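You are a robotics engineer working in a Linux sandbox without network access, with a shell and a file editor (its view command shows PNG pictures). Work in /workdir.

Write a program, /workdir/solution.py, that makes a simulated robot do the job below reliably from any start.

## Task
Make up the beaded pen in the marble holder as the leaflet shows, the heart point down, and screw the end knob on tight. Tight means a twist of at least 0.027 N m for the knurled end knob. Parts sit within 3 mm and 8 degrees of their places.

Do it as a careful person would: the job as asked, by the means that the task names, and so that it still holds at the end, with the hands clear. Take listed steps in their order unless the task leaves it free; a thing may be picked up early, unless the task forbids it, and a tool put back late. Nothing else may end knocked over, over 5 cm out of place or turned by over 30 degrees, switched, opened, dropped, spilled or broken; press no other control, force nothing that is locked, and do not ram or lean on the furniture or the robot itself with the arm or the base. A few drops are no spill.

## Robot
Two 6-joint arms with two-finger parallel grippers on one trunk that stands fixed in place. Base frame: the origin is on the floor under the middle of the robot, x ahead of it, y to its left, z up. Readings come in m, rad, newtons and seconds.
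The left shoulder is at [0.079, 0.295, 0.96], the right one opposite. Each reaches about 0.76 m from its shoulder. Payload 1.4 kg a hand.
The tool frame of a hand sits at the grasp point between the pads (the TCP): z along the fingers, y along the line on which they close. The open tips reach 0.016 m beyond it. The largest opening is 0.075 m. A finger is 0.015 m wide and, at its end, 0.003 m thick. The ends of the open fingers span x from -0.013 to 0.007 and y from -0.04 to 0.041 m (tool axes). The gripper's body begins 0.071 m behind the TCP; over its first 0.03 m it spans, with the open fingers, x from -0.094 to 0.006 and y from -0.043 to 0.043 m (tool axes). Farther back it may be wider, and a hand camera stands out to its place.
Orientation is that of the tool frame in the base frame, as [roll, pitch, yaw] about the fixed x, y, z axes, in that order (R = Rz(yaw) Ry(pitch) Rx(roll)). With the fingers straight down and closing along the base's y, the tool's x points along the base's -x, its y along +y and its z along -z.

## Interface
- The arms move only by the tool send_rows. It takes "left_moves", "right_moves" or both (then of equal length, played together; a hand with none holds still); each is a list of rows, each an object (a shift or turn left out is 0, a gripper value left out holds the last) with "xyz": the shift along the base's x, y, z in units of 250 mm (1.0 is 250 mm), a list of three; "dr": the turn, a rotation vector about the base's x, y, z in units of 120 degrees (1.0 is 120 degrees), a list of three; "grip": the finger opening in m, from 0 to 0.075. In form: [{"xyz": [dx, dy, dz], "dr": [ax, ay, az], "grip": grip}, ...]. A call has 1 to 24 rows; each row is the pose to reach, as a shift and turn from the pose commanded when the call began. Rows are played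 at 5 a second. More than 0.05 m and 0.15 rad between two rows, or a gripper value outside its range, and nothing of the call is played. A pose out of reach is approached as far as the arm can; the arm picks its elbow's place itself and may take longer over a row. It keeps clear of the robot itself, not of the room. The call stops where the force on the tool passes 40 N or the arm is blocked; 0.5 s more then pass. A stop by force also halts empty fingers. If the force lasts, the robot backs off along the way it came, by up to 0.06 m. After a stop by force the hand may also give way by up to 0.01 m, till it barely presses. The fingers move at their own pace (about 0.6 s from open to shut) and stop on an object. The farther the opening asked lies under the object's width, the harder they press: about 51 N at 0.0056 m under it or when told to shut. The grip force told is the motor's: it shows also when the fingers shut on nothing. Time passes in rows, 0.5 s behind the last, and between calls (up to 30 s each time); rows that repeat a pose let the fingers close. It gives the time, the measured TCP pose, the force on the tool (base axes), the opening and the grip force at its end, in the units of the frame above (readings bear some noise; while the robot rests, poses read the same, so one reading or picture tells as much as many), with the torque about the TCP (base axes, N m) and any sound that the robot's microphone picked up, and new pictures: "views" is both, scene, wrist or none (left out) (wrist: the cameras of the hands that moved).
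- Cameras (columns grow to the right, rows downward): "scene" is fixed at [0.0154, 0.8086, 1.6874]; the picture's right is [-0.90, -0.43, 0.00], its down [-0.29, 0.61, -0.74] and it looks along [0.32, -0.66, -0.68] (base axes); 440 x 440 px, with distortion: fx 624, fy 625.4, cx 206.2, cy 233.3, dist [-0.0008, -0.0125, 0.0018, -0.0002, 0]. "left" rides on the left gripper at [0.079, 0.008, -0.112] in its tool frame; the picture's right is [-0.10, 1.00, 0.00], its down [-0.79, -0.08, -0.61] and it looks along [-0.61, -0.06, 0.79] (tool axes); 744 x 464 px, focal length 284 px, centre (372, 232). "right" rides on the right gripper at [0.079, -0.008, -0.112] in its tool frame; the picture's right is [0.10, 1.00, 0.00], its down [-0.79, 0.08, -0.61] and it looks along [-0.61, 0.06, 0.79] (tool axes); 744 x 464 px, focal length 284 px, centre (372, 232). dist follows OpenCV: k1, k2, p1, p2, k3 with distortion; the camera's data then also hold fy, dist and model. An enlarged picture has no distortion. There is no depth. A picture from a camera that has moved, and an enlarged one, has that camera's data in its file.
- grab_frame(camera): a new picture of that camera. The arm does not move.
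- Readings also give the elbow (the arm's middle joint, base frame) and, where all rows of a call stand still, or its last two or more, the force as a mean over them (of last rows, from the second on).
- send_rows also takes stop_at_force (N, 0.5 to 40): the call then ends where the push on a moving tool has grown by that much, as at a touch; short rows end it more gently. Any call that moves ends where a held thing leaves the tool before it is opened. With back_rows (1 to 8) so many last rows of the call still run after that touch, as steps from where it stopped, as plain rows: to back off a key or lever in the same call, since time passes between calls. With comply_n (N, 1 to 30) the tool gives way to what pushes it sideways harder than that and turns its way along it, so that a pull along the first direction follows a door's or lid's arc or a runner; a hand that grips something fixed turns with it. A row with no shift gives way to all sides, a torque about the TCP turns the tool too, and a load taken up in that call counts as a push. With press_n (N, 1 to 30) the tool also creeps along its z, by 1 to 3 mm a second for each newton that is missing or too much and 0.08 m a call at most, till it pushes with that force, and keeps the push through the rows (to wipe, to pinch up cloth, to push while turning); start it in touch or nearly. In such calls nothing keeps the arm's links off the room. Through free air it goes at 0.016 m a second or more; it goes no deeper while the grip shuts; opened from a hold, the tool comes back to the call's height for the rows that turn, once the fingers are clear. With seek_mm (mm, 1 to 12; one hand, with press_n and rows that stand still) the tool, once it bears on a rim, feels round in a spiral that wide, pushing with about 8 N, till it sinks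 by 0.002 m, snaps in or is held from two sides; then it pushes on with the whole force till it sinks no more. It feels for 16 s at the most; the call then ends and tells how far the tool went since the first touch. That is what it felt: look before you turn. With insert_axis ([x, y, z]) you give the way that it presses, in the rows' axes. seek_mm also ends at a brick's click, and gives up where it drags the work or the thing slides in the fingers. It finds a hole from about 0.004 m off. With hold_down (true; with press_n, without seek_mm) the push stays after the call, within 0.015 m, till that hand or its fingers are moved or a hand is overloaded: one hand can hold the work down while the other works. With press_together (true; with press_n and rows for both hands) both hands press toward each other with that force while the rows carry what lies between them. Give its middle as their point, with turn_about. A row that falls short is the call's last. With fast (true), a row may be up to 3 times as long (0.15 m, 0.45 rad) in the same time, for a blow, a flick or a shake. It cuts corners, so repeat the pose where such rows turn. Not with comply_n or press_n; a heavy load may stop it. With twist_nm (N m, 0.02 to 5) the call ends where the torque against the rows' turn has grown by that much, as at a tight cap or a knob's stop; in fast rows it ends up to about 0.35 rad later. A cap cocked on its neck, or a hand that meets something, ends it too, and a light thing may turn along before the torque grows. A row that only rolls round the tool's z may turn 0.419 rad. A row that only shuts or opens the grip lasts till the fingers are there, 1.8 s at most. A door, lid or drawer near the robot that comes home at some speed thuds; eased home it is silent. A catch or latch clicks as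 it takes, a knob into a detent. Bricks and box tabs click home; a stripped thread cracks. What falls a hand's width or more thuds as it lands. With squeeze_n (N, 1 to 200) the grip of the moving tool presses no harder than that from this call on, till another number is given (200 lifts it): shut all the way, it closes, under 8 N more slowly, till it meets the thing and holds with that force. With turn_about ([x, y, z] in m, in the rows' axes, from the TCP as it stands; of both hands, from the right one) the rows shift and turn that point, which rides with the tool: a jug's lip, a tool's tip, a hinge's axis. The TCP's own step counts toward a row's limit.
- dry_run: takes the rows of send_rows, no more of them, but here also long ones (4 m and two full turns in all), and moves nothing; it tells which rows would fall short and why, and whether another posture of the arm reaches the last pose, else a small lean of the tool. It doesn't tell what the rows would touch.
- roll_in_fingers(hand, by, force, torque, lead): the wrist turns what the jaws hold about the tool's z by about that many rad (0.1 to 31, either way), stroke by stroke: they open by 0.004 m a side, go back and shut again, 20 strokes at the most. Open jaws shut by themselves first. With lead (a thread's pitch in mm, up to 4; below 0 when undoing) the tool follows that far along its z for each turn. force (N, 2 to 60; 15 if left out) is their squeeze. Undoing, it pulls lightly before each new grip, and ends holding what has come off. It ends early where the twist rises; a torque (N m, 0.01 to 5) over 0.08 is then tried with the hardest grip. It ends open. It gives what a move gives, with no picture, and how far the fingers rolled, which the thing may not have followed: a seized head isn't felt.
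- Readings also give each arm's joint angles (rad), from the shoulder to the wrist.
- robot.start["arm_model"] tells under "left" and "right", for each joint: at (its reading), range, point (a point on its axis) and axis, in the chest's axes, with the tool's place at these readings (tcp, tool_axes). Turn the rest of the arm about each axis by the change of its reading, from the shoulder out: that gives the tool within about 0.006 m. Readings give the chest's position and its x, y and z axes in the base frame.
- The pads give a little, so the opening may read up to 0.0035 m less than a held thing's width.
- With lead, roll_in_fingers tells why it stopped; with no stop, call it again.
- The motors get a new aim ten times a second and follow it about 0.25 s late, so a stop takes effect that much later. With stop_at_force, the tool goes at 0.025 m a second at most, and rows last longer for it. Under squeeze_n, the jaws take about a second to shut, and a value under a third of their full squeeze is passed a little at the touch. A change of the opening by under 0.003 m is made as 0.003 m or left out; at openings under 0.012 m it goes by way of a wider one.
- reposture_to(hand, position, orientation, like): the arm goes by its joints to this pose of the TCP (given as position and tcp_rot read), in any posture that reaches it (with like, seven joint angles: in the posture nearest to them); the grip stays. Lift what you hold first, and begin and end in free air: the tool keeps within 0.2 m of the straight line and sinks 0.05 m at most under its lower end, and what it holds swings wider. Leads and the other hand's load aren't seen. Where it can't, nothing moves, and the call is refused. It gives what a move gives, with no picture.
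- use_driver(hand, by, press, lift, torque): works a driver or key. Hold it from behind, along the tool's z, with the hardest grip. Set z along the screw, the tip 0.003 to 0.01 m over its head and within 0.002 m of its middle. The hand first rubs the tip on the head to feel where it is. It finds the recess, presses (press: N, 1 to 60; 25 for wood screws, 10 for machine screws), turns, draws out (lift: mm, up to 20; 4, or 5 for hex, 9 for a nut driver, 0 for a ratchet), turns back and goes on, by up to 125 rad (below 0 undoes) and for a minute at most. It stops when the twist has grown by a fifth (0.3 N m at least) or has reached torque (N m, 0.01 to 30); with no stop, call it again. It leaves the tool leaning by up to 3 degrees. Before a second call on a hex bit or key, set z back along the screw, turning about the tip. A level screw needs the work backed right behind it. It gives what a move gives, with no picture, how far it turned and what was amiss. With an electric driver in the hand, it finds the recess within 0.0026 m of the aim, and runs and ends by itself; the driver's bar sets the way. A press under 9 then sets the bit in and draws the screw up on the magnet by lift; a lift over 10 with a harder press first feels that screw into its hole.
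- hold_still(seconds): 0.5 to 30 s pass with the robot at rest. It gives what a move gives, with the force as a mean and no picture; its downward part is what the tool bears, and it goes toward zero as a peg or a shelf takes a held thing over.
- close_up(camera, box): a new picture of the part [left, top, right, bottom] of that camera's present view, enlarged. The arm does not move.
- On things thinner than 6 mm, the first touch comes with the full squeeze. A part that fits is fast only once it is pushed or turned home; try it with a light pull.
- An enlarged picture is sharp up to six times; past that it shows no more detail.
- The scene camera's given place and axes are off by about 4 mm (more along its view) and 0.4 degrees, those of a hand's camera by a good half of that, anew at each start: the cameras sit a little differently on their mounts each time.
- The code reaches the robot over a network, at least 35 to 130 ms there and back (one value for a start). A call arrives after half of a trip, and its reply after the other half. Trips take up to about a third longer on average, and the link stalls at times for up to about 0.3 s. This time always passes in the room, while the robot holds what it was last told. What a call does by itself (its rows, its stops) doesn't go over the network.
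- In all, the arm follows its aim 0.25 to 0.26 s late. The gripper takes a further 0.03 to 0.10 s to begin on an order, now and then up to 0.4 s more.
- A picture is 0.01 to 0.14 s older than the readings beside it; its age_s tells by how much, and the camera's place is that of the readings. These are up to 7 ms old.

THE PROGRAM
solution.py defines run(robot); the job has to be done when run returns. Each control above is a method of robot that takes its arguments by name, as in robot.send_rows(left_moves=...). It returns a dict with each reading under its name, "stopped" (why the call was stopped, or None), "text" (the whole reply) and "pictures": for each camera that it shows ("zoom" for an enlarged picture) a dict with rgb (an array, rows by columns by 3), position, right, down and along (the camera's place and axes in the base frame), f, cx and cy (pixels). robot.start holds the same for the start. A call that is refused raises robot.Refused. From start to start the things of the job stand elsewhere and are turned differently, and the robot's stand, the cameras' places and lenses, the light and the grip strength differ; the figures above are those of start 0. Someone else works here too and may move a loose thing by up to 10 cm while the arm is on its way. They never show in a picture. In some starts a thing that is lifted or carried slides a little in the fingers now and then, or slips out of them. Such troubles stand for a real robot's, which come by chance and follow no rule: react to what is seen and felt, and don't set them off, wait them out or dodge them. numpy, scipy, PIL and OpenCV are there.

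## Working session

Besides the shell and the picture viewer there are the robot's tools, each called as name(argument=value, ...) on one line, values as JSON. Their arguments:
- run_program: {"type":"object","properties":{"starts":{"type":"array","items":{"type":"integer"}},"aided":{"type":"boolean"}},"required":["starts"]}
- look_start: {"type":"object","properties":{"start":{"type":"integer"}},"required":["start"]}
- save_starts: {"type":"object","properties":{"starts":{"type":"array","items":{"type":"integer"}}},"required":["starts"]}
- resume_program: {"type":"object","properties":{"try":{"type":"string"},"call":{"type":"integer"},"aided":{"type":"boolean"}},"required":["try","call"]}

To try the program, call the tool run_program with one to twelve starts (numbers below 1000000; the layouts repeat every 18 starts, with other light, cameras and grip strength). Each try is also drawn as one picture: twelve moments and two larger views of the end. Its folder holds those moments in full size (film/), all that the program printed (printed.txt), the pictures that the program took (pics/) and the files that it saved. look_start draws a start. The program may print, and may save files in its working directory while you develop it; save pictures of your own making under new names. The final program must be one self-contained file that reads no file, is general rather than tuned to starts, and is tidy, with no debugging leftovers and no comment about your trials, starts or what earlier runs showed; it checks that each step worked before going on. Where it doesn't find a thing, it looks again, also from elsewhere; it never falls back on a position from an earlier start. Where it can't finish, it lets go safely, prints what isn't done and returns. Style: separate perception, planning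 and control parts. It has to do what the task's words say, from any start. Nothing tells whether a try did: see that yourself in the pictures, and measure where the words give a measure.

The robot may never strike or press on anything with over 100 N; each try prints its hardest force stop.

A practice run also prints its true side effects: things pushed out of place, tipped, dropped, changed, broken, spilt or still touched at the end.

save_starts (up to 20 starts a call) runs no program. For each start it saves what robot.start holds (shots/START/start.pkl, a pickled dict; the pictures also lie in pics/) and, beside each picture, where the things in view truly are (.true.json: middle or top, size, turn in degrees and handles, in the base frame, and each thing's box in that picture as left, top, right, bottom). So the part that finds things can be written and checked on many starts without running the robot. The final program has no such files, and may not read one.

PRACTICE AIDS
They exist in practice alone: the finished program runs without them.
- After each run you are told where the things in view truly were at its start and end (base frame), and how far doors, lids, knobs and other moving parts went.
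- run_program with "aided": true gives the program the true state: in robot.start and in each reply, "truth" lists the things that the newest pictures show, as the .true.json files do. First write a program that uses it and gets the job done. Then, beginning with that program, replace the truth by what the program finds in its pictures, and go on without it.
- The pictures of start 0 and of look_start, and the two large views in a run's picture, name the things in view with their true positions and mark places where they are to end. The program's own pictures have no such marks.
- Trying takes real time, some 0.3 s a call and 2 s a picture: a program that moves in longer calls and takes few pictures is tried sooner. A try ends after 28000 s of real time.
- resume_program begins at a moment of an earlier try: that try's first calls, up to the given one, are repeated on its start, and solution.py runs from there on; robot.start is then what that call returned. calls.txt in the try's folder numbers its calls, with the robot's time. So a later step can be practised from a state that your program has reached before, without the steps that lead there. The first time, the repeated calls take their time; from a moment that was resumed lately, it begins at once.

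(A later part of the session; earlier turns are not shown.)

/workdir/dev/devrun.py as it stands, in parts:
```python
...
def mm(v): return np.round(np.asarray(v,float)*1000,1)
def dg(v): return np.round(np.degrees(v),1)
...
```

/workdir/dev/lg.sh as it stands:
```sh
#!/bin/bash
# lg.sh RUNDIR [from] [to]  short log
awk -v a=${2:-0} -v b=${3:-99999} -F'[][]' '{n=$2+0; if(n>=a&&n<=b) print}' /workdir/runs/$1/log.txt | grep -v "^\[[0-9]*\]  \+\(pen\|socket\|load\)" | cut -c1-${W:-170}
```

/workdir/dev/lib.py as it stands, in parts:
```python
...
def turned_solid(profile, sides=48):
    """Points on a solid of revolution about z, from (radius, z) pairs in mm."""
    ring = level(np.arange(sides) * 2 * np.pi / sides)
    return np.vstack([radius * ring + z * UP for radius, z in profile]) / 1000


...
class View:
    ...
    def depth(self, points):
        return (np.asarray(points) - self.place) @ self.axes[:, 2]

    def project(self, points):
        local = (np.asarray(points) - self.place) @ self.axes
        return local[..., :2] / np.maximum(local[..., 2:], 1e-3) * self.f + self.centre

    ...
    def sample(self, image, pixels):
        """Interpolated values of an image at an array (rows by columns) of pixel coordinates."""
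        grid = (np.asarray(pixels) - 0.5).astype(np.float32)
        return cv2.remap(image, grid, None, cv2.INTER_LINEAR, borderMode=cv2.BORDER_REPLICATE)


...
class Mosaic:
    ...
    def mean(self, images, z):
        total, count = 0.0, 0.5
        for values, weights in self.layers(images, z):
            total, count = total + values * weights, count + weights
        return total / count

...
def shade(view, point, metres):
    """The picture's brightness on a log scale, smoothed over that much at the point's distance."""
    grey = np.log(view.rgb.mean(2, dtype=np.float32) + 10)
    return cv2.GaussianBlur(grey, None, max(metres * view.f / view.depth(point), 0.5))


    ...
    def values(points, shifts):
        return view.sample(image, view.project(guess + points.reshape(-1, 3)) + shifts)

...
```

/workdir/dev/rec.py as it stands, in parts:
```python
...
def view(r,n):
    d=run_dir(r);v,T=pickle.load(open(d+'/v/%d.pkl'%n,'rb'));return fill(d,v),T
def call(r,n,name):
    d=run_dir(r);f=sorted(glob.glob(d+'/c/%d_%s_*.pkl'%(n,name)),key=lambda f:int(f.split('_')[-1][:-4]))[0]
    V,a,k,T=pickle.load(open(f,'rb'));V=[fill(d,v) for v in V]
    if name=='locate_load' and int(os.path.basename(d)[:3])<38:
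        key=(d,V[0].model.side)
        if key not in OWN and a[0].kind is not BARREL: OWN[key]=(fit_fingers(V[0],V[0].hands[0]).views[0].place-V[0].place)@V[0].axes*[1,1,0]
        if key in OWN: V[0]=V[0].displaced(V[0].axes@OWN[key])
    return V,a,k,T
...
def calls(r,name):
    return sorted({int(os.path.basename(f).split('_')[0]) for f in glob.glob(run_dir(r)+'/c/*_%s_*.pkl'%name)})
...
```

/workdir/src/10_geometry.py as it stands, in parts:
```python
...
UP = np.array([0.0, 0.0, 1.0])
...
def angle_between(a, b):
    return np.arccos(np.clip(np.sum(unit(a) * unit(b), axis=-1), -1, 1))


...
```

```bash
cd /workdir; cat src/35_locate.py; cat src/15_shapes.py
```

```text
# =============================================================================
# Perception: exact poses from enlarged pictures
# =============================================================================

FOUND = 0.45        # share of its outline that has to show for a part to count as seen


def shade(view, point, metres):
    """The picture's brightness on a log scale, smoothed over that much at the point's distance."""
    grey = np.log(view.rgb.mean(2, dtype=np.float32) + 10)
    return cv2.GaussianBlur(grey, None, max(metres * view.f / view.depth(point), 0.5))


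def find_bore(views, centre):
    """The direction of a round bead's bore, from the dark mouths that show and those that fail to."""
    k = np.arange(2500) + 0.5
    axes = level(k * 2.399963) * np.sqrt(1 - (k / len(k)) ** 2)[:, None] + (k / len(k))[:, None] * UP
    first = unit(np.cross(axes, [0.6, 0.8, 0.0]))
    angles = np.arange(10)[:, None] * np.pi / 5
    around = np.cos(angles) * first[:, None] + np.sin(angles) * np.cross(axes, first)[:, None]
    scores = np.zeros(len(axes))
    for view in views:
        toward, image = unit(view.place - centre), shade(view, centre, 0.0003)
        facing = axes @ toward
        ends = (axes * np.sign(facing)[:, None])[:, None]
        mouth = view.sample(image, view.project(centre + 0.006 * ends + 0.0011 * around)).mean(1)
        rim = view.sample(image, view.project(centre + 0.007 * ends + 0.0033 * around))
        contrast = np.clip(np.percentile(rim, 25, axis=1) - mouth, 0, 1.2)
        scores += np.clip((np.abs(facing) - 0.2) / 0.35, 0, 1) * (contrast - 0.15)
    weights = np.maximum(scores - scores.max() + 0.1, 0) * (np.abs(axes @ axes[scores.argmax()]) > 0.97)
    axis = np.linalg.eigh((axes.T * weights) @ axes)[1][:, -1]
    return axis * np.sign(axis[2] + 1e-9)


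def lying_along(axis):
    """A part's frame with its bore along the axis and its y level."""
    return spin(heading(axis)) @ rot([0, angle_between(axis, UP), 0])


def resting_guesses(sighting):
    """Each part that has the sighted colour, in each way in which it may lie."""
    if sighting.kind is BARREL:
        turned = [spin(end + nudge) @ sighting.R for end in (0, np.pi) for nudge in np.linspace(-0.1, 0.1, 5)]
        return [(Part(BARREL, sighting.p - PINK_MIDDLE * R[:, 2], R), 0.05) for R in turned]
    return [(Part(kind, sighting.p, spin(np.radians(yaw)) @ rot(turn)), 0.2 if period else 0.001)
            for kind in (PURPLE, GREEN, HEART, SPACER, KNOB) if kind.colour == sighting.kind.colour
            for turn, period in kind.rests for yaw in range(0, period or 1, 30)]


def identify(views, sighting):
    """The part that enlarged pictures from different sides show at a sighted place, or None."""
    best, best_score = None, FOUND
    for guess, yaw_spread in resting_guesses(sighting):
        prior = spread_about(np.eye(3), 0.006, [0.015, 0.015, yaw_spread])
        fit = fit_outline(guess.kind.pieces, views, guess.p, guess.R, prior, reach=0.010, slack=0.0005)
        excess = max(spill(view, guess.kind.pieces, fit.p, fit.R) for view in fit.views) * (guess.kind is not BARREL)
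        score = fit.support - excess + 0.03 * (guess.axis[2] > 0.99)
        if score > best_score and min(fit.supports) > 0.6 * FOUND:
            best, best_score = (guess, fit), score
    if best is None:
        return None
    guess, fit = best
    R = spin(heading((fit.R @ guess.R.T)[:, 0])) @ guess.R
    if guess.kind.is_ball:
        axis = find_bore(fit.views, fit.p)
        R = np.eye(3) if axis[2] > np.cos(np.radians(25)) else lying_along(axis)
    return Part(guess.kind, fit.p, R, True)


def relocate(views, part):
    """A resting part's pose as the last picture shows it, with the earlier ones for depth; None if it is gone."""
    turning = not part.kind.is_ball and (part.axis[2] < 0.99 or part.kind is HEART)
    prior = spread_about(np.eye(3), 0.004, [0.002, 0.002, 0.05 if turning else 0.002])
    slack = [0.0007 if view.model is views[-1].model else 0.002 for view in views[:-1]] + [0.0001]
    fit = fit_outline(part.kind.pieces, views, part.p, part.R, prior, slack=slack)
    shown = fit.supports[-1] - spill(fit.views[-1], part.kind.pieces, fit.p, fit.R)
    return replace(part, p=fit.p, R=fit.R) if shown > 0.9 * FOUND else None


def socket_in(view, guess):
    """The ray to the socket's mouth and the heading of one of its flats, or None if it does not show."""
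    def shifts_within(reach, step):
        steps = np.arange(-reach, reach + 1e-6, step) * view.f / view.depth(guess)
        return np.stack(np.meshgrid(steps, steps), -1).reshape(-1, 1, 2)

    def values(points, shifts):
        return view.sample(image, view.project(guess + points.reshape(-1, 3)) + shifts)

    image, shifts = shade(view, guess, 0.0002), shifts_within(0.012, 0.0005)
    disc, ring = turned_solid([(1.5, -1.5), (3.5, -1.5)], 12), turned_solid([(9, 0), (11, 0)], 12)
    darkness = np.median(values(ring, shifts), 1) - values(disc, shifts).mean(1)
    if darkness.max() < 0.45:
        return None
    shifts, image = shifts[darkness.argmax()] + shifts_within(0.002, 0.0002), np.exp(image / 2)
    yaws, scores = np.radians(np.arange(0, 60, 2)), []
    for yaw in yaws:
        out, along = (level(yaw + start + np.arange(6) * np.pi / 3)[:, None] for start in (0, np.pi / 2))
        edges = np.array([apothem * (out + np.linspace(-0.45, 0.45, 6)[:, None] * along) + z * UP
                          for apothem, z in ((0.00525, -0.00155), (0.0068, 0.0))])
        steps = values(edges + 0.0003 * out, shifts) - values(edges - 0.0003 * out, shifts)
        scores.append(np.sqrt(np.abs(steps.reshape(len(shifts), 12, -1).mean(2))).sum(1))
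    k, j = np.unravel_index(np.argmax(scores), (len(yaws), len(shifts)))
    return view.ray(view.project(guess) + shifts[j, 0]), yaws[k]


def locate_socket(views, guess, fewest):
    """The socket's mouth and the heading of one of its flats. It has to show in so many of the pictures."""
    seen = [(view.place, *found) for view in views if (found := socket_in(view, guess))]
    if len(seen) < fewest:
        raise Setback("the holder's socket does not show")
    places, rays, yaws = map(np.array, zip(*seen))
    return nearest_point(places, rays, guess), np.angle(np.exp(6j * yaws).sum()) / 6


def fit_fingers(view, hand):
    """The fit that displaces a picture so that this hand's fingers show where they are."""
    p, R, opening = hand
    return fit_outline(finger_ends(opening), [view], p, R, spread_about(R, 1e-5, 1e-3), 0.010, 0.008, p)


def mend_mount(model, views):
    """Correct a camera's place on its hand, across its line of sight, by where its own fingers show."""
    shifts = [(fit_fingers(view, view.hands[0]).views[0].place - view.place) @ view.axes for view in views]
    model.mount_place = model.mount_place + model.mount_axes[:, :2] @ np.median(shifts, 0)[:2]


def locate_load(views, load):
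    """The held part, from the holding hand's picture and then the watching one's, and the pictures made to agree.

    The part may have slid along the pads, and turned about the line on which they close.
    """
    (own, watching), kind, slack = views, load.kind, 0.003
    part, pieces = load.part(own.tcp, own.tool), kind.pieces
    fingers = fit_fingers(watching, own.hands[0])
    if fingers.support > FOUND:
        watching, slack = fingers.views[0], 0.0007
    if kind.soft:
        squash = np.eye(3) - max(0.0, 1 - own.opening / load.width) * np.outer(load.turn[1], load.turn[1])
        pieces = tuple((colour, points @ squash) for colour, points in pieces)

    def fit_turned(angle, slid):
        turn, pad = rot(angle * own.tool[:, 1]), own.tcp + PAD_DEPTHS[0] * own.tool[:, 2]
        prior = spread_about(own.tool, [slid, 0.0005, slid], 0.002 if kind.is_ball else [0.015, 20 * slid, 0.015])
        return fit_outline(pieces, [own, watching], pad + turn @ (part.p - pad), turn @ part.R, prior,
                           0.003 + 1.5 * slid, [0.0003, slack])

    fit = fit_turned(0.0, 0.002)
    if min(fit.supports) < 0.75:
        angles = np.radians([0] if kind.is_ball else np.arange(-3, 4) * (4 if kind is BARREL else 10))
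        other = max((fit_turned(angle, 0.004) for angle in angles), key=lambda other: sum(other.supports))
        fit = other if sum(other.supports) > sum(fit.supports) + 0.15 else fit
    if min(fit.supports) < 0.7 * FOUND:
        raise Setback(f"the {kind.name} does not show between the fingers")
    return replace(part, p=fit.p, R=fit.R), fit.views


def locate_pen(views, pen, count, before=None, slack=0.00005):
    """The standing pen with so many beads on, and the pictures made to agree. before is a part over the rod's end."""
    def fit_from(guess):
        pieces = pen_pieces(count) + (((None, (before.points - guess.p) @ guess.R),) if before else ())
        prior = spread_about(np.eye(3), 0.004, [0.025, 0.025, 0.002])
        return fit_outline(pieces, views, guess.p, guess.R, prior, 0.008, slack, before and before.p)

    upright = Part(BARREL, pen.at(MOUTH_LEVEL) - MOUTH_LEVEL * UP, turn_onto(pen.axis, UP) @ pen.R)
    fit = max(map(fit_from, (pen, upright)), key=lambda fit: fit.support)
    if min(fit.supports) < 0.6 * FOUND:
        raise Setback("the pen is not where it stood")
    return replace(pen, p=fit.p, R=fit.R), fit.views


def height_on_pen(views, pen, kind, expected):
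    """How high in the barrel's frame a part of this kind sits on the rod, if it is near that height; else None."""
    prior = spread_about(pen.R, [0.0007, 0.0007, 0.004], [0.02, 0.02, 0.2 if kind is HEART else 0.002])
    fits = [fit_outline(kind.pieces, views, pen.at(expected), pen.R @ spin(np.radians(yaw)), prior, 0.005, 0.0003)
            for yaw in range(0, kind.rests[0][1] or 1, 30)]
    fit = max(fits, key=lambda fit: fit.support)
    offset = (fit.p - pen.p) @ pen.R
    return offset[2] if fit.support > FOUND and norm(offset[:2]) < 0.002 else None
# =============================================================================
# Shapes of the parts, the hand and the things around them
# =============================================================================


def turned_solid(profile, sides=48):
    """Points on a solid of revolution about z, from (radius, z) pairs in mm."""
    ring = level(np.arange(sides) * 2 * np.pi / sides)
    return np.vstack([radius * ring + z * UP for radius, z in profile]) / 1000


def dome(radius, base, rise, angles):
    return [(radius * np.cos(a), base + rise * np.sin(a)) for a in np.radians(angles)]


def heart_lobe(sign):
    """One convex half of the heart, whose faces look along y."""
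    rim = np.array([(0, -10), (4.5, -10), (9.3, -5.0), (12.3, -0.5), (13, 3.5), (12.3, 6.8), (9.8, 9.3),
                    (6.3, 10), (2.8, 8.9), (0, 6.3)])
    face = rim + (rim[:, :1] > 0) * unit((5, 1) - rim) * 1.0
    return np.array([(sign * x, side * y, z) for outline, y in ((rim, 4.3), (face, 5.5))
                     for x, z in outline for side in (1, -1)]) / 1000


def barrel_pieces(foot=-64, rod_foot=9):
    """The barrel's six-sided body, collar and rod; foot and rod_foot tell in mm where they begin to show."""
    body = turned_solid([(4.6 if foot == -64 else 5.77, foot), (5.77, foot + 2), (5.77, 5)], 6)[:, [1, 0, 2]]
    return (("pink", body), ("gold", turned_solid([(5.5, 5), (5.5, 9)], 24)),
            ("gold", turned_solid([(1.3, rod_foot), (1.3, 78.4), (0.7, 79)], 16)))


def all_round(width, height=0.0):
    return tuple((angle, width, height, 0.0) for angle in range(0, 360, 15))


@dataclass(frozen=True, eq=False)
class Kind:
    """A sort of part. Its frame has z along the bore, pointing up in the finished pen."""

    name: str
    pieces: tuple           # convex pieces of its outline, as (colour, points)
    height: float
    squeeze: float          # N
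    grips: tuple            # (hand's heading in degrees, width between the pads, height on the part, drawback)
    rests: tuple            # ways to lie, as (turn from upright, degrees of yaw after which it looks the same)
    tilts: tuple = tuple(range(-30, 80, 5))     # degrees by which a hand may lean against the bore
    reversible: bool = False
    soft: bool = False

    @property
    def colour(self):
        return self.pieces[0][0]

    @property
    def points(self):
        return np.vstack([points for _, points in self.pieces])

    @property
    def is_ball(self):
        return self.pieces[0][1] is BALL


UPRIGHT, ON_SIDE = (0, 0, 0), (0, np.pi / 2, 0)
BALL = turned_solid(dome(8, 0, 8, np.linspace(-61, 61, 15)))
PURPLE = Kind("purple bead", (("purple", BALL),), 0.014, 3, all_round(0.016), ((UPRIGHT, 0),),
              reversible=True, soft=True)
GREEN = replace(PURPLE, name="green bead", pieces=(("green", BALL),))
SPACER = Kind("gold spacer", (("gold", turned_solid([(3.3, -4), (6.85, -2.3), (6.85, 2.3), (3.3, 4)])),),
              0.008, 9, all_round(0.014), ((UPRIGHT, 0), (ON_SIDE, 180)), reversible=True)
HEART = Kind("heart bead", (("red", heart_lobe(1)), ("red", heart_lobe(-1))), 0.020, 3,
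             ((0, 0.011, 0.0, 0.0), (180, 0.011, 0.0, 0.0), (90, 0.026, 0.0035, 0.6), (270, 0.026, 0.0035, 0.6)),
             ((UPRIGHT, 180), ((np.pi / 2, 0, 0), 360), ((0, 0.88, 0), 360), ((np.pi, 0, 0), 180)), soft=True)
KNOB = Kind("end knob", (("gold", turned_solid([(6.3, -8), (6.9, -7.4)] + dome(6.9, 1.5, 6.5, range(0, 90, 11)))),),
            0.016, 9, all_round(0.014, -0.003), ((UPRIGHT, 0), (ON_SIDE, 360)))
BARREL = Kind("pen barrel", barrel_pieces() + (("gold", turned_solid([(0.6, -79), (4.0, -64)], 24)),), 0.158, 25,
              tuple((angle, 0.010 if angle % 60 else 0.0115, -0.031, 0.0) for angle in range(0, 360, 30)),
              ((ON_SIDE, 360),), tilts=(60, 65, 70))
BEADS = (PURPLE, SPACER, HEART, SPACER, GREEN)      # from the collar up, as the leaflet shows them

PINK_MIDDLE, COLLAR_TOP, ROD_TOP = -0.0295, 0.009, 0.079     # in the barrel's frame
HOLDER_RADIUS, HOLDER_HEIGHT, SOCKET_DEPTH = 0.040, 0.044, 0.036
MOUTH_LEVEL, KNOB_SEAT = SOCKET_DEPTH - ROD_TOP, 0.083      # likewise, once the pen stands in the holder
HOLDER = turned_solid([(42, 2), (42, -44)])         # about the socket's mouth, a little enlarged


def stack_top(count):
    """Height in the barrel's frame up to which so many beads fill the rod."""
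    return COLLAR_TOP + sum(kind.height for kind in BEADS[:count])


def seat_of(kind, count):
    """Height in the barrel's frame at which a part's middle comes to rest over so many beads."""
    return KNOB_SEAT + 0.002 if kind is KNOB else stack_top(count) + kind.height / 2


def pen_pieces(count):
    """What shows of the pen in the holder with so many beads on. The heart spins freely, so it only hides things."""
    pieces = barrel_pieces(1000 * MOUTH_LEVEL, 1000 * stack_top(count))
    for k, kind in enumerate(BEADS[:count]):
        colour, points = (None, turned_solid([(6, -10), (13, 0), (13, 10)], 16)) if kind is HEART else kind.pieces[0]
        pieces += ((colour, points + (stack_top(k) + kind.height / 2) * UP),)
    return pieces


PAD_DEPTHS = (0.010, 0.011, 0.012, 0.013, 0.0138, 0.0145, 0.0152)      # along the tool's z, where the pads may hold


def hand_pieces(opening):
    """The fingers and the body of a hand, as convex point sets in its tool frame."""
    def slab(stations):
        return np.array([(x, y, z) for z, back, front, inner, outer in stations
                         for x in (back, front) for y in (inner, outer)]) / 1000

    stations = [(17, -5, 7, 0, 3), (-3, -23, 7, 0, 7), (-33, -50, 7, 0, 22), (-52, -94, 7, 0, 28)]
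    finger = [slab(pair) for pair in zip(stations, stations[1:])]
    fingers = [(piece + [0, opening / 2, 0]) * [1, side, 1] for side in (1, -1) for piece in finger]
    rail = slab([(-56, -94, 7, -46, 46), (-88, -94, 7, -46, 46)])
    motor = turned_solid([(31, -88), (31, -200)], 8) + [-0.044, 0, 0]
    return fingers + [rail, motor]


def finger_ends(opening):
    """The outline of the two fingers' ends in the tool frame."""
    stations = [(16.3, -4.8, 4.8, 2.0), (15.1, -7.1, 6, 2.2), (-25, -43, 6, 10.3)]
    finger = np.array([(x, y + 0.3 + 500 * opening, z) for z, back, front, thickness in stations
                       for x in (back, front) for y in (0, thickness)]) / 1000
    return tuple(("dark", finger * [1, side, 1]) for side in (1, -1))


def fingertips(opening):
    return np.array([(x, side * (opening / 2 + 0.003), 0.017) for x in (-0.005, 0.007) for side in (1, -1)])
```

```bash
cd /workdir; cat dev/rec.py; cat dev/harness.py; python3 - <<'E'
import cv2,numpy as np
ims=[cv2.imread(f'runs/040_start48/v/{n}.png') for n in (74,75,77,78,85,86)]
ims=[cv2.resize(i,(744,464)) for i in ims]
cv2.imwrite('a.png',np.vstack([np.hstack(ims[i:i+2]) for i in (0,2,4)]))
E
```

```text
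from devrun import *
import glob
def run_dir(r): return '/workdir/runs/%03d_start%s'%(int(r.split('.')[0]),r.split('.')[1]) if '.' in str(r) else glob.glob('/workdir/runs/%03d_*'%int(r))[0]
def fill(d,v):
    for dd in [d]+sorted(glob.glob('/workdir/runs/*_'+d.split('_')[-1]),reverse=True):
        f=dd+'/v/%d.png'%v.n
        if os.path.exists(f) and dd<=d: v.rgb=cv2.imread(f)[...,::-1].copy();return v
def view(r,n):
    d=run_dir(r);v,T=pickle.load(open(d+'/v/%d.pkl'%n,'rb'));return fill(d,v),T
def call(r,n,name):
    d=run_dir(r);f=sorted(glob.glob(d+'/c/%d_%s_*.pkl'%(n,name)),key=lambda f:int(f.split('_')[-1][:-4]))[0]
    V,a,k,T=pickle.load(open(f,'rb'));V=[fill(d,v) for v in V]
    if name=='locate_load' and int(os.path.basename(d)[:3])<38:
        key=(d,V[0].model.side)
        if key not in OWN and a[0].kind is not BARREL: OWN[key]=(fit_fingers(V[0],V[0].hands[0]).views[0].place-V[0].place)@V[0].axes*[1,1,0]
        if key in OWN: V[0]=V[0].displaced(V[0].axes@OWN[key])
    return V,a,k,T
OWN={}
def calls(r,name):
    return sorted({int(os.path.basename(f).split('_')[0]) for f in glob.glob(run_dir(r)+'/c/*_%s_*.pkl'%name)})
def over(v,items,like=None):
    im=None
    for pieces,p,R in items: im=draw(v,pieces,p,R,im=im,like=like)
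    if im is None: im=v.rgb[...,::-1].copy()
    im=up(im);cv2.putText(im,str(v.n),(4,14),0,0.5,(0,255,255));return im
if __name__=='__main__':
    r=sys.argv[1];ims=[]
    for a in sys.argv[2:]:
        n,name=(a.split(':')+['view'])[:2];n=int(n)
        if name=='view': ims.append(over(view(r,n)[0],[]));continue
        if name=='load':
            V,a,k,T=call(r,n,'locate_load');p,V=locate_load(V,*a);ims+=[over(v,[(p.kind.pieces,p.p,p.R)]) for v in V]
        if name=='pen':
            V,a,k,T=call(r,n,'locate_pen');p,V=locate_pen(V,*a,**k);ims+=[over(v,[(pen_pieces(a[1]),p.p,p.R)]) for v in V]
        if name in('id','re'):
            V,a,k,T=call(r,n,'identify' if name=='id' else 'relocate');p=(identify if name=='id' else relocate)(V,*a) or a[0];ims+=[over(v,[(p.kind.pieces,p.p,p.R)]) for v in (V if name=='id' else V[-1:])]
    sheet(ims,scale=float(os.environ.get('S',1)),cols=int(os.environ.get('C',2)))
import sys,os,pickle,time
sys.path.insert(0,'/workdir/dev')
from lib import *
import lib
np.set_printoptions(precision=1,suppress=True,linewidth=170)
REAL=[None];TRUTH={};COUNT=[0]
class Proxy:
    def __getattr__(s,n):
        if n.startswith('__'): raise AttributeError(n)
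        a=getattr(REAL[0],n)
        if not callable(a) or isinstance(a,type): return a
        def f(**k):
            r=a(**k);COUNT[0]+=1;note(r)
            return r
        return f
def note(r):
    T=r.get('truth')
    if T:
        names={t['name'] for t in T}
        for n in names: TRUTH[n]=[t for t in T if t['name']==n]
def attach(robot):
    REAL[0]=robot;note(robot.start);return Proxy()
def checkpoint(name,state):
    pickle.dump((state,TRUTH,COUNT[0]),open(name+'.pkl','wb'));print('checkpoint',name,'call',COUNT[0])
def restore(path):
    state,T,n=pickle.load(open(path,'rb'));TRUTH.update(T);COUNT[0]=n;return state
def save(v,name):
    cv2.imwrite(name+'.png',np.rot90(v.rgb,2)[...,::-1]);pickle.dump((v,dict(TRUTH)),open(name+'.view','wb'))
def sheet(files,out='/workdir/a.png',cols=2,scale=1.0):
    ims=[cv2.imread(f) if isinstance(f,str) else f for f in files]
    ims=[cv2.resize(i,(int(744*scale),int(464*scale)),interpolation=cv2.INTER_AREA) for i in ims]
    for i,f in zip(ims,files):
        if isinstance(f,str): cv2.putText(i,os.path.basename(f)[:-4],(4,14),0,0.5,(0,255,255))
    while len(ims)%cols: ims.append(ims[0]*0)
    cv2.imwrite(out,np.vstack([np.hstack(ims[i:i+cols]) for i in range(0,len(ims),cols)]))
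def ld(n):
    v,T=pickle.load(open(n if n.endswith('.view') else n+'.view','rb'))
    if not hasattr(v,'other_hand'):
        v.other_hand=getattr(v,'other',None) if v.model.side=='right' else None
        v.model.white=np.array([0.02,0.04])
    v.update();return v,T
def draw(v,pieces,p,R,shift=(0,0),im=None,like=None):
    if im is None:
        im=v.rgb[...,::-1].copy() if like is None else cv2.cvtColor((likeness(v,like)*255).astype(np.uint8),cv2.COLOR_GRAY2BGR)
    for c,X,u,n in outline(v,pieces,p,R):
        for a in u+shift: cv2.circle(im,tuple(np.round((a-.5)*16).astype(int)),12,(255,255,0),-1,cv2.LINE_AA,4)
    return im
def up(im): return np.rot90(im,2).copy()
```

View /workdir/a.png

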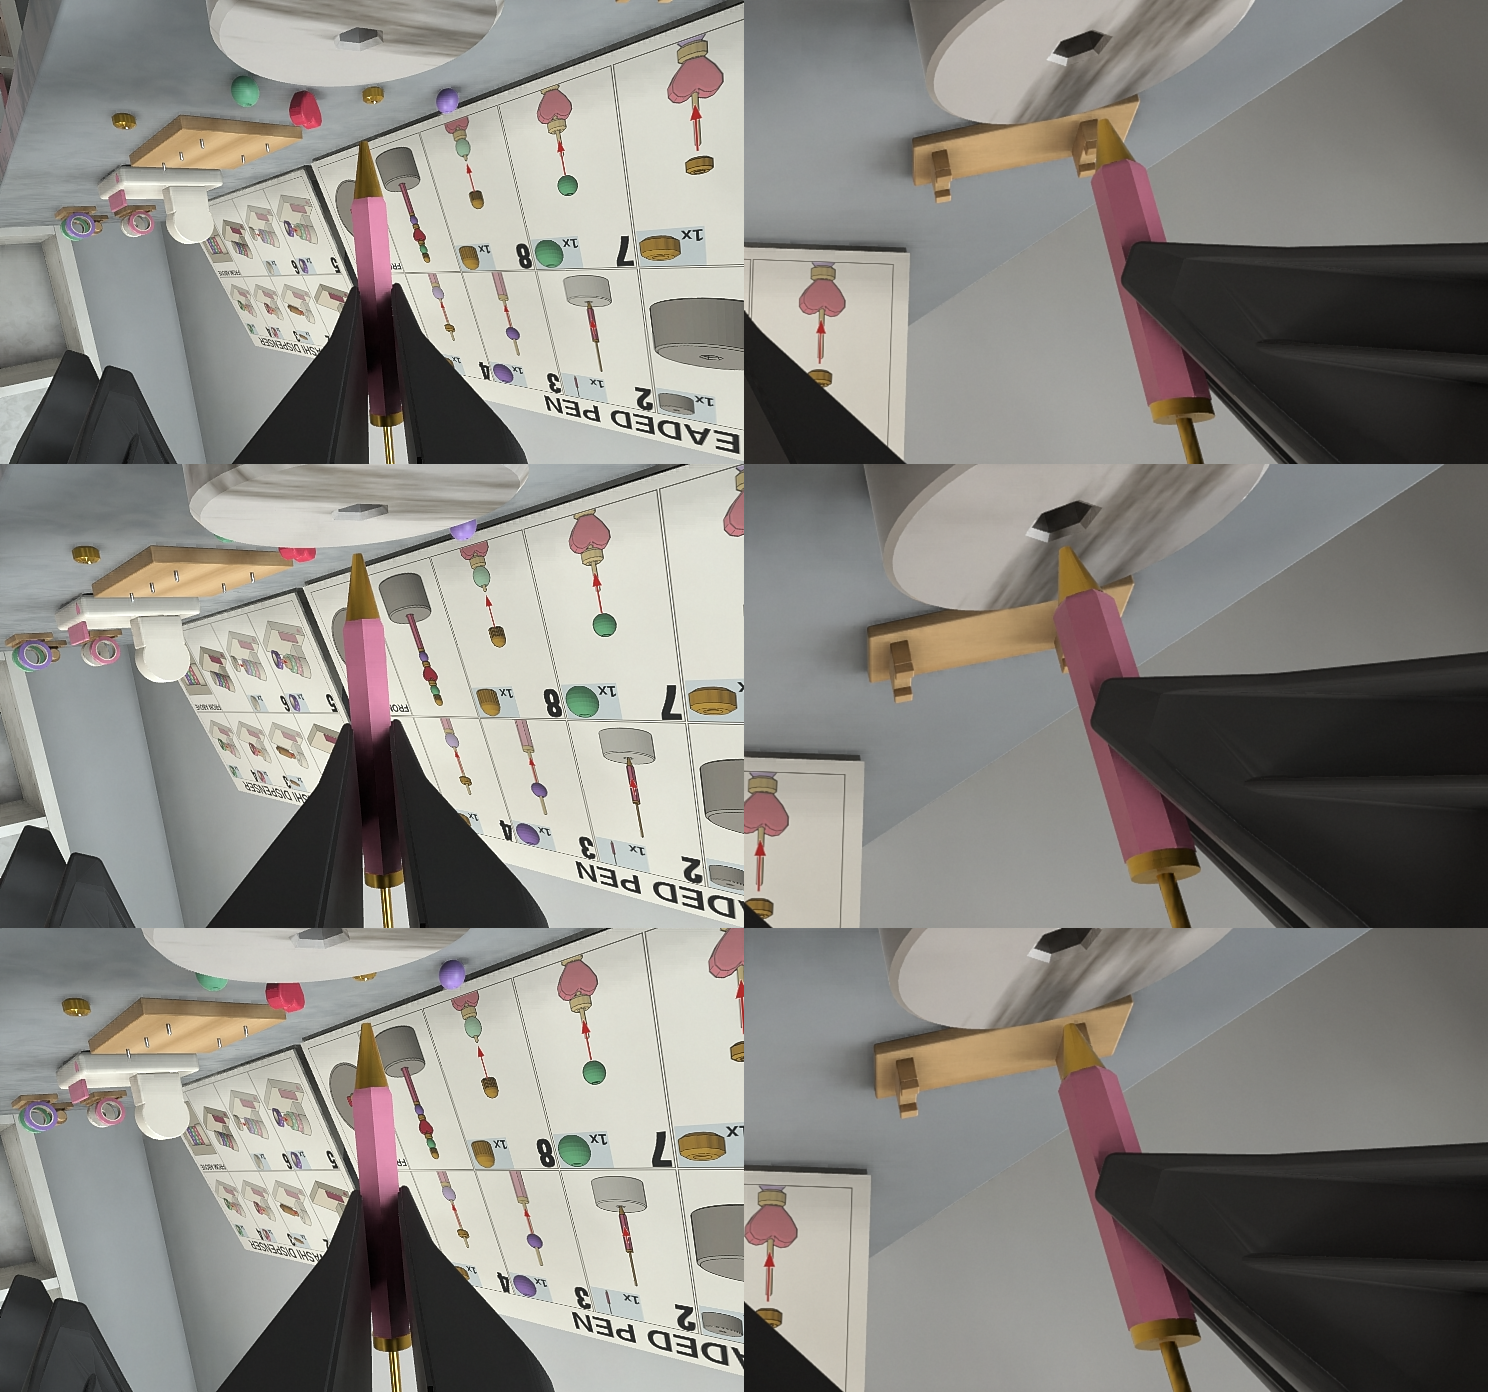

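```bash
cd /workdir/dev; export OMP_NUM_THREADS=1; grep -n "def nearest_point" -A12 ../src/10_geometry.py; cat > k1.py <<'E'
from rec import *
def dark(view,guess,pct):
    steps=np.arange(-0.012,0.012+1e-6,0.0005)*view.f/view.depth(guess);shifts=np.stack(np.meshgrid(steps,steps),-1).reshape(-1,1,2)
    image=shade(view,guess,0.0002);values=lambda P:view.sample(image,view.project(guess+P.reshape(-1,3))+shifts)
    disc, ring = turned_solid([(1.5, -1.5), (3.5, -1.5)], 12), turned_solid([(9, 0), (11, 0)], 12)
    d=np.percentile(values(ring),pct,axis=1)-values(disc).mean(1)
    return '%.2f'%d.max(),mm(shifts[d.argmax(),0]*view.depth(guess)/view.f).tolist()
for r in ['38.39','38.41','38.42','38.44']+['40.%d'%k for k in(43,45,46,47,48,49,50,51,52,53)]:
    print(r)
    for n in calls(r,'locate_socket')[:4]:
        V,a,k,T=call(r,n,'locate_socket');g=a[0]
        print('  ',n,' | '.join('el%2d %s %s'%(90-dg(angle_between(v.place-g,UP)),dark(v,g,50),dark(v,g,20)) for v in V).replace("'",''))
E
python3 k1.py
```

```text
81:def nearest_point(origins, directions, guess):
82-    """The point that lies closest to all the given rays; the guess settles what they leave open."""
83-    across = np.eye(3) - directions[:, :, None] * directions[:, None, :]
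84-    return guess + np.linalg.solve(across.sum(0) + 0.003 * np.eye(3), np.einsum("nij,nj->i", across, origins - guess))
85-
86-
87-class Chain:
88-    """Kinematics of one arm; every method takes a batch of joint vectors."""
89-
90-    def __init__(self, start, side):
91-        model = start["arm_model"][side]
92-        origin, axes = np.array(start["chest position"]), np.array(start["chest axes"])
93-        self.rest = np.array(model["at"])[MOVING_JOINTS]
38.39
   55 el51 (1.17, [0.5, -2.0]) (0.94, [0.0, -2.0]) | el38 (1.29, [0.0, -1.5]) (1.03, [-0.5, -1.5])
   81 el24 (1.04, [1.0, 0.0]) (0.84, [2.0, 0.0]) | el14 (0.86, [4.5, -0.5]) (0.76, [3.0, -0.5])
   84 el18 (0.93, [0.5, 1.0]) (0.70, [0.5, 1.0]) | el14 (0.88, [-2.5, -0.5]) (0.78, [-2.5, -0.5])
38.41
   56 el53 (1.27, [-2.5, 1.0]) (1.05, [-1.0, 0.5]) | el39 (1.15, [0.0, 1.5]) (0.88, [1.5, 2.0])
   84 el21 (1.03, [2.0, -1.0]) (0.76, [1.0, -1.0]) | el24 (1.62, [0.5, -2.5]) (1.61, [0.0, -2.5])
   88 el12 (0.72, [3.5, 1.5]) (0.45, [4.5, 1.5]) | el24 (1.68, [0.5, 0.5]) (1.67, [0.5, 0.5])
   92 el12 (0.64, [2.5, 1.0]) (0.42, [3.0, 1.5]) | el24 (1.65, [2.0, -1.0]) (1.64, [1.0, -0.5])
38.42
   56 el53 (1.13, [0.0, -1.5]) (0.89, [-0.5, -3.5]) | el39 (1.28, [0.0, -3.0]) (1.04, [1.0, -3.0])
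   83 el21 (0.81, [-1.0, 1.0]) (0.56, [1.0, 1.0]) | el13 (0.73, [1.5, 2.0]) (0.52, [2.5, 2.5])
   87 el13 (0.63, [-1.0, 0.5]) (0.45, [0.5, 0.0]) | el13 (0.72, [2.0, 1.0]) (0.57, [2.0, 1.0])
   91 el13 (0.59, [1.0, 0.5]) (0.39, [1.0, 0.5]) | el13 (0.72, [0.5, 1.0]) (0.59, [1.0, 1.0])
38.44
   54 el52 (1.29, [-1.0, 1.0]) (0.98, [-1.0, 1.5]) | el40 (1.55, [-1.5, -0.5]) (1.27, [-2.5, 0.0])
   87 el21 (1.17, [2.0, 0.5]) (0.99, [2.5, 0.5]) | el21 (1.71, [2.0, -0.5]) (1.47, [1.5, -0.5])
   91 el13 (0.83, [1.5, 0.5]) (0.77, [3.0, 0.5]) | el21 (1.55, [0.5, -1.0]) (1.34, [0.5, -1.0])
40.43
   56 el49 (1.23, [3.0, 3.5]) (1.02, [4.5, 3.5]) | el27 (1.15, [3.5, 0.0]) (0.91, [3.5, 0.0])
   86 el18 (1.05, [-3.0, 2.5]) (0.88, [-3.0, 2.5]) | el25 (1.01, [0.5, 0.5]) (0.82, [2.0, 0.0])
   89 el10 (0.49, [-0.5, 1.0]) (0.38, [-0.5, 1.0]) | el25 (0.87, [1.5, 0.0]) (0.74, [1.5, 0.0])
40.45
   55 el50 (1.36, [-2.5, 1.5]) (1.04, [-3.0, 1.0]) | el36 (1.33, [-1.5, 1.0]) (1.02, [-1.5, 1.0])
   84 el25 (0.56, [-5.5, 1.5]) (0.23, [-5.0, 2.0]) | el19 (1.18, [1.0, -0.5]) (0.96, [1.0, -0.5])
   87 el17 (0.38, [2.0, -1.5]) (0.09, [5.0, -1.5]) | el19 (1.15, [1.0, 0.0]) (0.99, [1.0, 0.5])
40.46
   55 el55 (1.47, [-0.5, 1.0]) (1.19, [0.0, 1.5]) | el38 (1.23, [1.0, 1.5]) (1.11, [1.5, 0.5])
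   81 el25 (1.03, [-3.5, 1.5]) (0.78, [-3.5, 1.5]) | el32 (1.84, [0.0, 0.0]) (1.58, [0.0, -0.5])
   85 el17 (0.83, [-1.5, 1.0]) (0.65, [-3.0, 1.5]) | el32 (1.74, [0.0, -1.5]) (1.49, [0.5, -1.5])
   89 el17 (0.78, [-1.5, 1.5]) (0.64, [-1.5, 1.5]) | el32 (1.71, [0.5, -1.5]) (1.47, [0.5, -1.5])
40.47
   55 el52 (1.26, [-1.0, -1.5]) (0.93, [-1.5, -2.0]) | el22 (1.55, [1.0, 1.5]) (1.31, [0.0, 1.0])
   76 el26 (0.76, [-0.5, -2.5]) (0.48, [2.0, -3.0]) | el39 (1.37, [2.5, -2.5]) (1.06, [2.0, -2.5])
   80 el19 (0.62, [-2.0, 1.5]) (0.36, [0.0, 1.0]) | el39 (1.24, [0.0, -1.0]) (1.01, [-0.5, -1.0])
40.48
   54 el46 (1.23, [-1.0, 0.5]) (1.05, [-0.5, 0.0]) | el38 (1.47, [-1.0, -0.5]) (1.18, [1.0, -1.0])
   75 el21 (0.73, [2.0, -0.5]) (0.50, [2.0, -0.5]) | el34 (1.39, [1.5, -2.0]) (1.10, [1.5, -2.0])
   78 el14 (0.68, [10.0, 12.0]) (0.41, [12.0, 11.5]) | el34 (1.40, [0.5, -1.0]) (1.09, [-1.5, 0.0])
   82 el14 (0.74, [12.0, 9.0]) (0.59, [12.0, 9.0]) | el32 (1.38, [-0.5, -9.0]) (1.08, [0.0, -9.0])
40.49
   55 el50 (1.43, [1.0, -1.5]) (1.21, [1.0, -1.5]) | el38 (1.24, [2.0, -0.5]) (0.99, [2.0, -0.5])
   87 el24 (1.03, [1.0, 0.0]) (0.76, [1.0, 0.0]) | el25 (1.21, [1.5, -1.0]) (0.97, [1.5, -1.0])
   91 el20 (0.93, [0.5, 1.0]) (0.69, [0.5, 0.5]) | el25 (1.15, [1.0, 0.0]) (0.92, [0.5, 0.0])
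   95 el19 (0.89, [1.5, 0.5]) (0.67, [1.5, 0.0]) | el25 (1.12, [-0.5, 0.0]) (0.93, [-0.5, 0.0])
40.50
   54 el55 (1.23, [-1.5, -0.5]) (0.94, [-1.5, -0.5]) | el39 (1.30, [2.0, 0.5]) (0.99, [2.0, 0.5])
   85 el24 (0.61, [-1.0, 0.5]) (0.36, [1.0, 0.0]) | el13 (0.76, [-0.5, 0.5]) (0.67, [0.0, 0.5])
   89 el19 (0.53, [-0.5, 0.0]) (0.28, [1.5, -0.5]) | el13 (0.75, [2.0, 0.5]) (0.67, [2.0, 0.5])
40.51
   54 el55 (1.32, [-1.5, 3.0]) (1.09, [-2.0, 3.0]) | el36 (0.92, [-0.5, 2.0]) (0.71, [-0.5, 1.5])
   75 el21 (0.94, [0.0, 0.0]) (0.74, [-0.5, 0.0]) | el18 (0.93, [2.0, -1.0]) (0.76, [2.0, -1.0])
   78 el13 (0.71, [-1.0, 1.0]) (0.56, [-0.5, 1.0]) | el18 (0.90, [0.5, 0.0]) (0.73, [0.0, 0.0])
40.52
   55 el51 (1.22, [-2.0, 0.5]) (0.90, [-3.0, 1.0]) | el39 (1.44, [1.0, 1.0]) (1.17, [0.5, 1.5])
   92 el22 (0.87, [3.0, -2.0]) (0.58, [3.0, -2.0]) | el22 (1.71, [-0.5, -3.0]) (1.55, [-1.5, -3.0])
   96 el15 (0.61, [-0.5, 1.0]) (0.44, [1.5, 1.0]) | el23 (1.85, [2.5, -1.0]) (1.61, [2.5, -1.0])
40.53
   54 el54 (1.53, [-3.0, -2.5]) (1.28, [-3.0, -3.0]) | el45 (1.46, [0.5, -1.0]) (1.18, [0.5, -1.0])
   123 el21 (1.39, [2.0, -0.5]) (1.14, [2.5, -0.5]) | el36 (1.07, [-0.5, -3.0]) (0.81, [0.0, -3.0])
   127 el16 (1.17, [0.0, 1.5]) (0.93, [-1.5, 1.0]) | el36 (1.06, [0.5, 0.0]) (0.79, [0.5, 0.0])
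   130 el15 (1.18, [3.0, 0.5]) (0.92, [2.5, 0.5]) | el36 (1.06, [-1.5, -3.0]) (0.80, [-1.5, -3.0])
```

```bash
cd /workdir; W=260 dev/lg.sh 040_start43 335 | grep -v "landing\|dip\|across" | head -30; echo; W=260 dev/lg.sh 040_start45 50 | grep -v "landing\|dip\|across"| head -30;  echo; W=260 dev/lg.sh 040_start46 50 | grep -B4 -A1 SETBACK | grep -v "landing\|dip\|across"
```

```text
[335] ---- step 6 real 566s cpu 85s
[335] SETBACK there is no way to take the end knob
[370] scene table 731.0 holder [560. -24. 775.] pen True walls 1 blocks 11 [('hea', 460, -344, 753), ('hea', 460, -320, 753), ('end', 530, -158, 738)]
[376] ---- step 6 real 620s cpu 92s
[383] identify [379, 383] end knob [ 530. -158. 738.] -> end knob [ 529.2 -155.8 738.3] axlying 17/0 yaw17 T-off [14.2 0.2 -8.7] yaw -78 tilt 90 [0.65, 0.67]
[383] SETBACK there is no way to take the end knob
[414] scene table 731.0 holder [560. -24. 775.] pen True walls 1 blocks 11 [('hea', 460, -344, 753), ('end', 530, -156, 738)]
[419] ---- step 6 real 680s cpu 100s
[424] identify [422, 424] end knob [ 530. -156. 738.] -> end knob [ 528. -155.1 738.7] axlying 11/0 yaw11 T-off [13.  0.9 -8.3] yaw -78 tilt 90 [0.68, 0.71]
[424] SETBACK there is no way to take the end knob
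[425] END real 690s cpu 102s

[50] calib 0.19
[50] scene table 731.0 holder [506. 74. 775.] pen False walls 1 blocks 10 [('pen', 318, 166, 753), ('pen', 688, -196, 753), ('pur', 572, 74, 738), ('gre', 444, 2, 743), ('hea', 488, -84, 748), ('hea', 302, 182, 753), ('end', 386, 196, 738), ('end', 376, 36, 73
[59] identify [57, 59] purple bead [572. 74. 738.] -> purple bead [568.4 72.8 739.8] axlying 110/11 yaw110 T-off [-4.6 5.8 -7.2] yaw -142 tilt 97 [1, 1]
[63] identify [61, 63] green bead [444.  2. 743.] -> green bead [443.7 -0.9 741.9] ax[0. 0.] yaw0 T-off [-2.3 3.1 -5.1] yaw 1 tilt 0 [1, 1]
[63] ---- step 0 real 159s cpu 28s
[68] identify [65, 68] pen barrel [318. 166. 753.] -> pen barrel [335.5 142.8 759.7] axlying -46/0 yaw-46 T-off [-3.5 3.8 -1.3] yaw 133 tilt 90 [0.87, 0.74]
[68] PICK pen barrel l yaw -46 tilt-29 lean 0 hold 59 w11.5 o24 gz-5.5 c0.39
[72]  relocate [65, 68, 72] [-0.8 0.1 0.9] pen barrel [334.7 142.9 760.6] axlying -47/0 yaw137 T-off [-4.3 3.9 -0.4] yaw 133 tilt 90 [0.76, 0.64, 0.76]
[77]  shut 25 11.0 at [317. 162.7 768.9]
[78] picked opening 11.0
[78] ---- step 0 real 177s cpu 30s
[84]  watcher dist 297.7 elev 20.3 az diff 96.3 worker yaw -37.4
[95] ---- step 1 real 212s cpu 37s
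[95] SETBACK there is no way to take the purple bead
[131] scene table 731.0 holder [506. 72. 775.] pen True walls 1 blocks 10 [('pur', 574, 74, 738), ('gre', 442, 2, 743), ('hea', 490, -80, 738), ('end', 386, 196, 738), ('end', 376, 36, 738), ('end', 656, -2, 733)]
[137] ---- step 1 real 273s cpu 46s
[143] identify [140, 143] purple bead [574. 74. 738.] -> purple bead [569.5 72.3 739.9] axlying 110/10 yaw110 T-off [-3.5 5.3 -7.1] yaw -142 tilt 97 [1, 1]
[143] SETBACK there is no way to take the purple bead
[180] scene table 731.0 holder [506. 72. 775.] pen True walls 1 blocks 10 [('pur', 572, 74, 738), ('gre', 444, 2, 738), ('hea', 488, -84, 748), ('end', 376, 36, 738), ('end', 386, 196, 738), ('end', 656, -2, 733)]
[186] ---- step 1 real 348s cpu 57s
[191] identify [189, 191] purple bead [572. 74. 738.] -> purple bead [569.6 71.4 740. ] axlying 110/12 yaw110 T-off [-3.4 4.4 -7. ] yaw -142 tilt 97 [1, 1]
[191] SETBACK there is no way to take the purple bead
[193] END real 359s cpu 60s

[97] ---- step 1 real 219s cpu 37s
[104] identify [101, 104] purple bead [552. -90. 742.] -> purple bead [550.3 -88.9 740.8] ax[0. 0.] yaw0 T-off [-0.7 -0.9 -6.2] yaw -9 tilt 0 [1, 1]
[104] PICK purple bead r yaw 29 tilt 35 lean 0 hold 35 w16 o28 gz12 c0.12
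[108]  relocate [101, 104, 108] [ 0.3 -0.2 -0.3] purple bead [550.6 -89. 740.6] ax[ 0. -0.] yaw0 T-off [-0.4 -1. -6.4] yaw -9 tilt 0 [1, 1, 0.99]
[115] SETBACK the right arm did not get through: stopped in row 2 (right hand): the held thing left the tool; the commanded pose is now the measured one
[116]  pinch 12.8 4.7 at [546.4 -90. 749.8]
--
[275] ---- step 4 real 473s cpu 73s
[283] identify [280, 283] end knob [520. 124. 737.] -> gold spacer [518.1 125.6 739.3] ax[0. 0.] yaw0 T-off [ 0.1 0.6 -4.7] yaw 61 tilt 0 [0.93, 1]
[283] PICK gold spacer l yaw -14 tilt 25 lean 0 hold 24 w14 o26 gz14.5 c0.17
[287]  relocate [280, 283, 287] None None [0.92, 1, 0]
[287] SETBACK the gold spacer is not where it lay
[322] scene table 735.0 holder [320. 160. 779.] pen True walls 1 blocks 11 [('gre', 430, 98, 742), ('hea', 396, -294, 757), ('hea', 588, 120, 757), ('end', 470, 152, 737), ('end', 518, -216, 737)]
--
[425] ---- step 6 real 673s cpu 102s
[432] identify [429, 432] end knob [ 518. -216. 737.] -> end knob [ 517.5 -215.1 741.6] ax[0. 0.] yaw0 T-off [ 0.5 -1.1 -6.4] yaw 79 tilt 0 [1, 1]
[432] PICK end knob r yaw 15 tilt 15 lean 0 hold 15 w13.8 o26 gz10.9 c0.27
[437]  relocate [429, 432, 437] None None [1, 1, 0]
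[437] SETBACK the end knob is not where it lay
[472] scene table 735.0 holder [320. 158. 779.] pen True walls 1 blocks 11 [('hea', 394, -294, 757), ('hea', 588, 120, 757), ('end', 516, -214, 742)]
[477] ---- step 6 real 747s cpu 116s
[482] identify [480, 482] end knob [ 516. -214. 742.] -> end knob [ 517.5 -215.7 741.9] ax[0. 0.] yaw0 T-off [ 0.5 -1.7 -6.1] yaw 79 tilt 0 [1, 0.96]
[482] PICK end knob r yaw 14 tilt 15 lean 0 hold 15 w13.8 o26 gz10.9 c0.22
[487]  relocate [480, 482, 487] None None [1, 0.98, 0]
[487] SETBACK the end knob is not where it lay
[490] END real 769s cpu 122s
```

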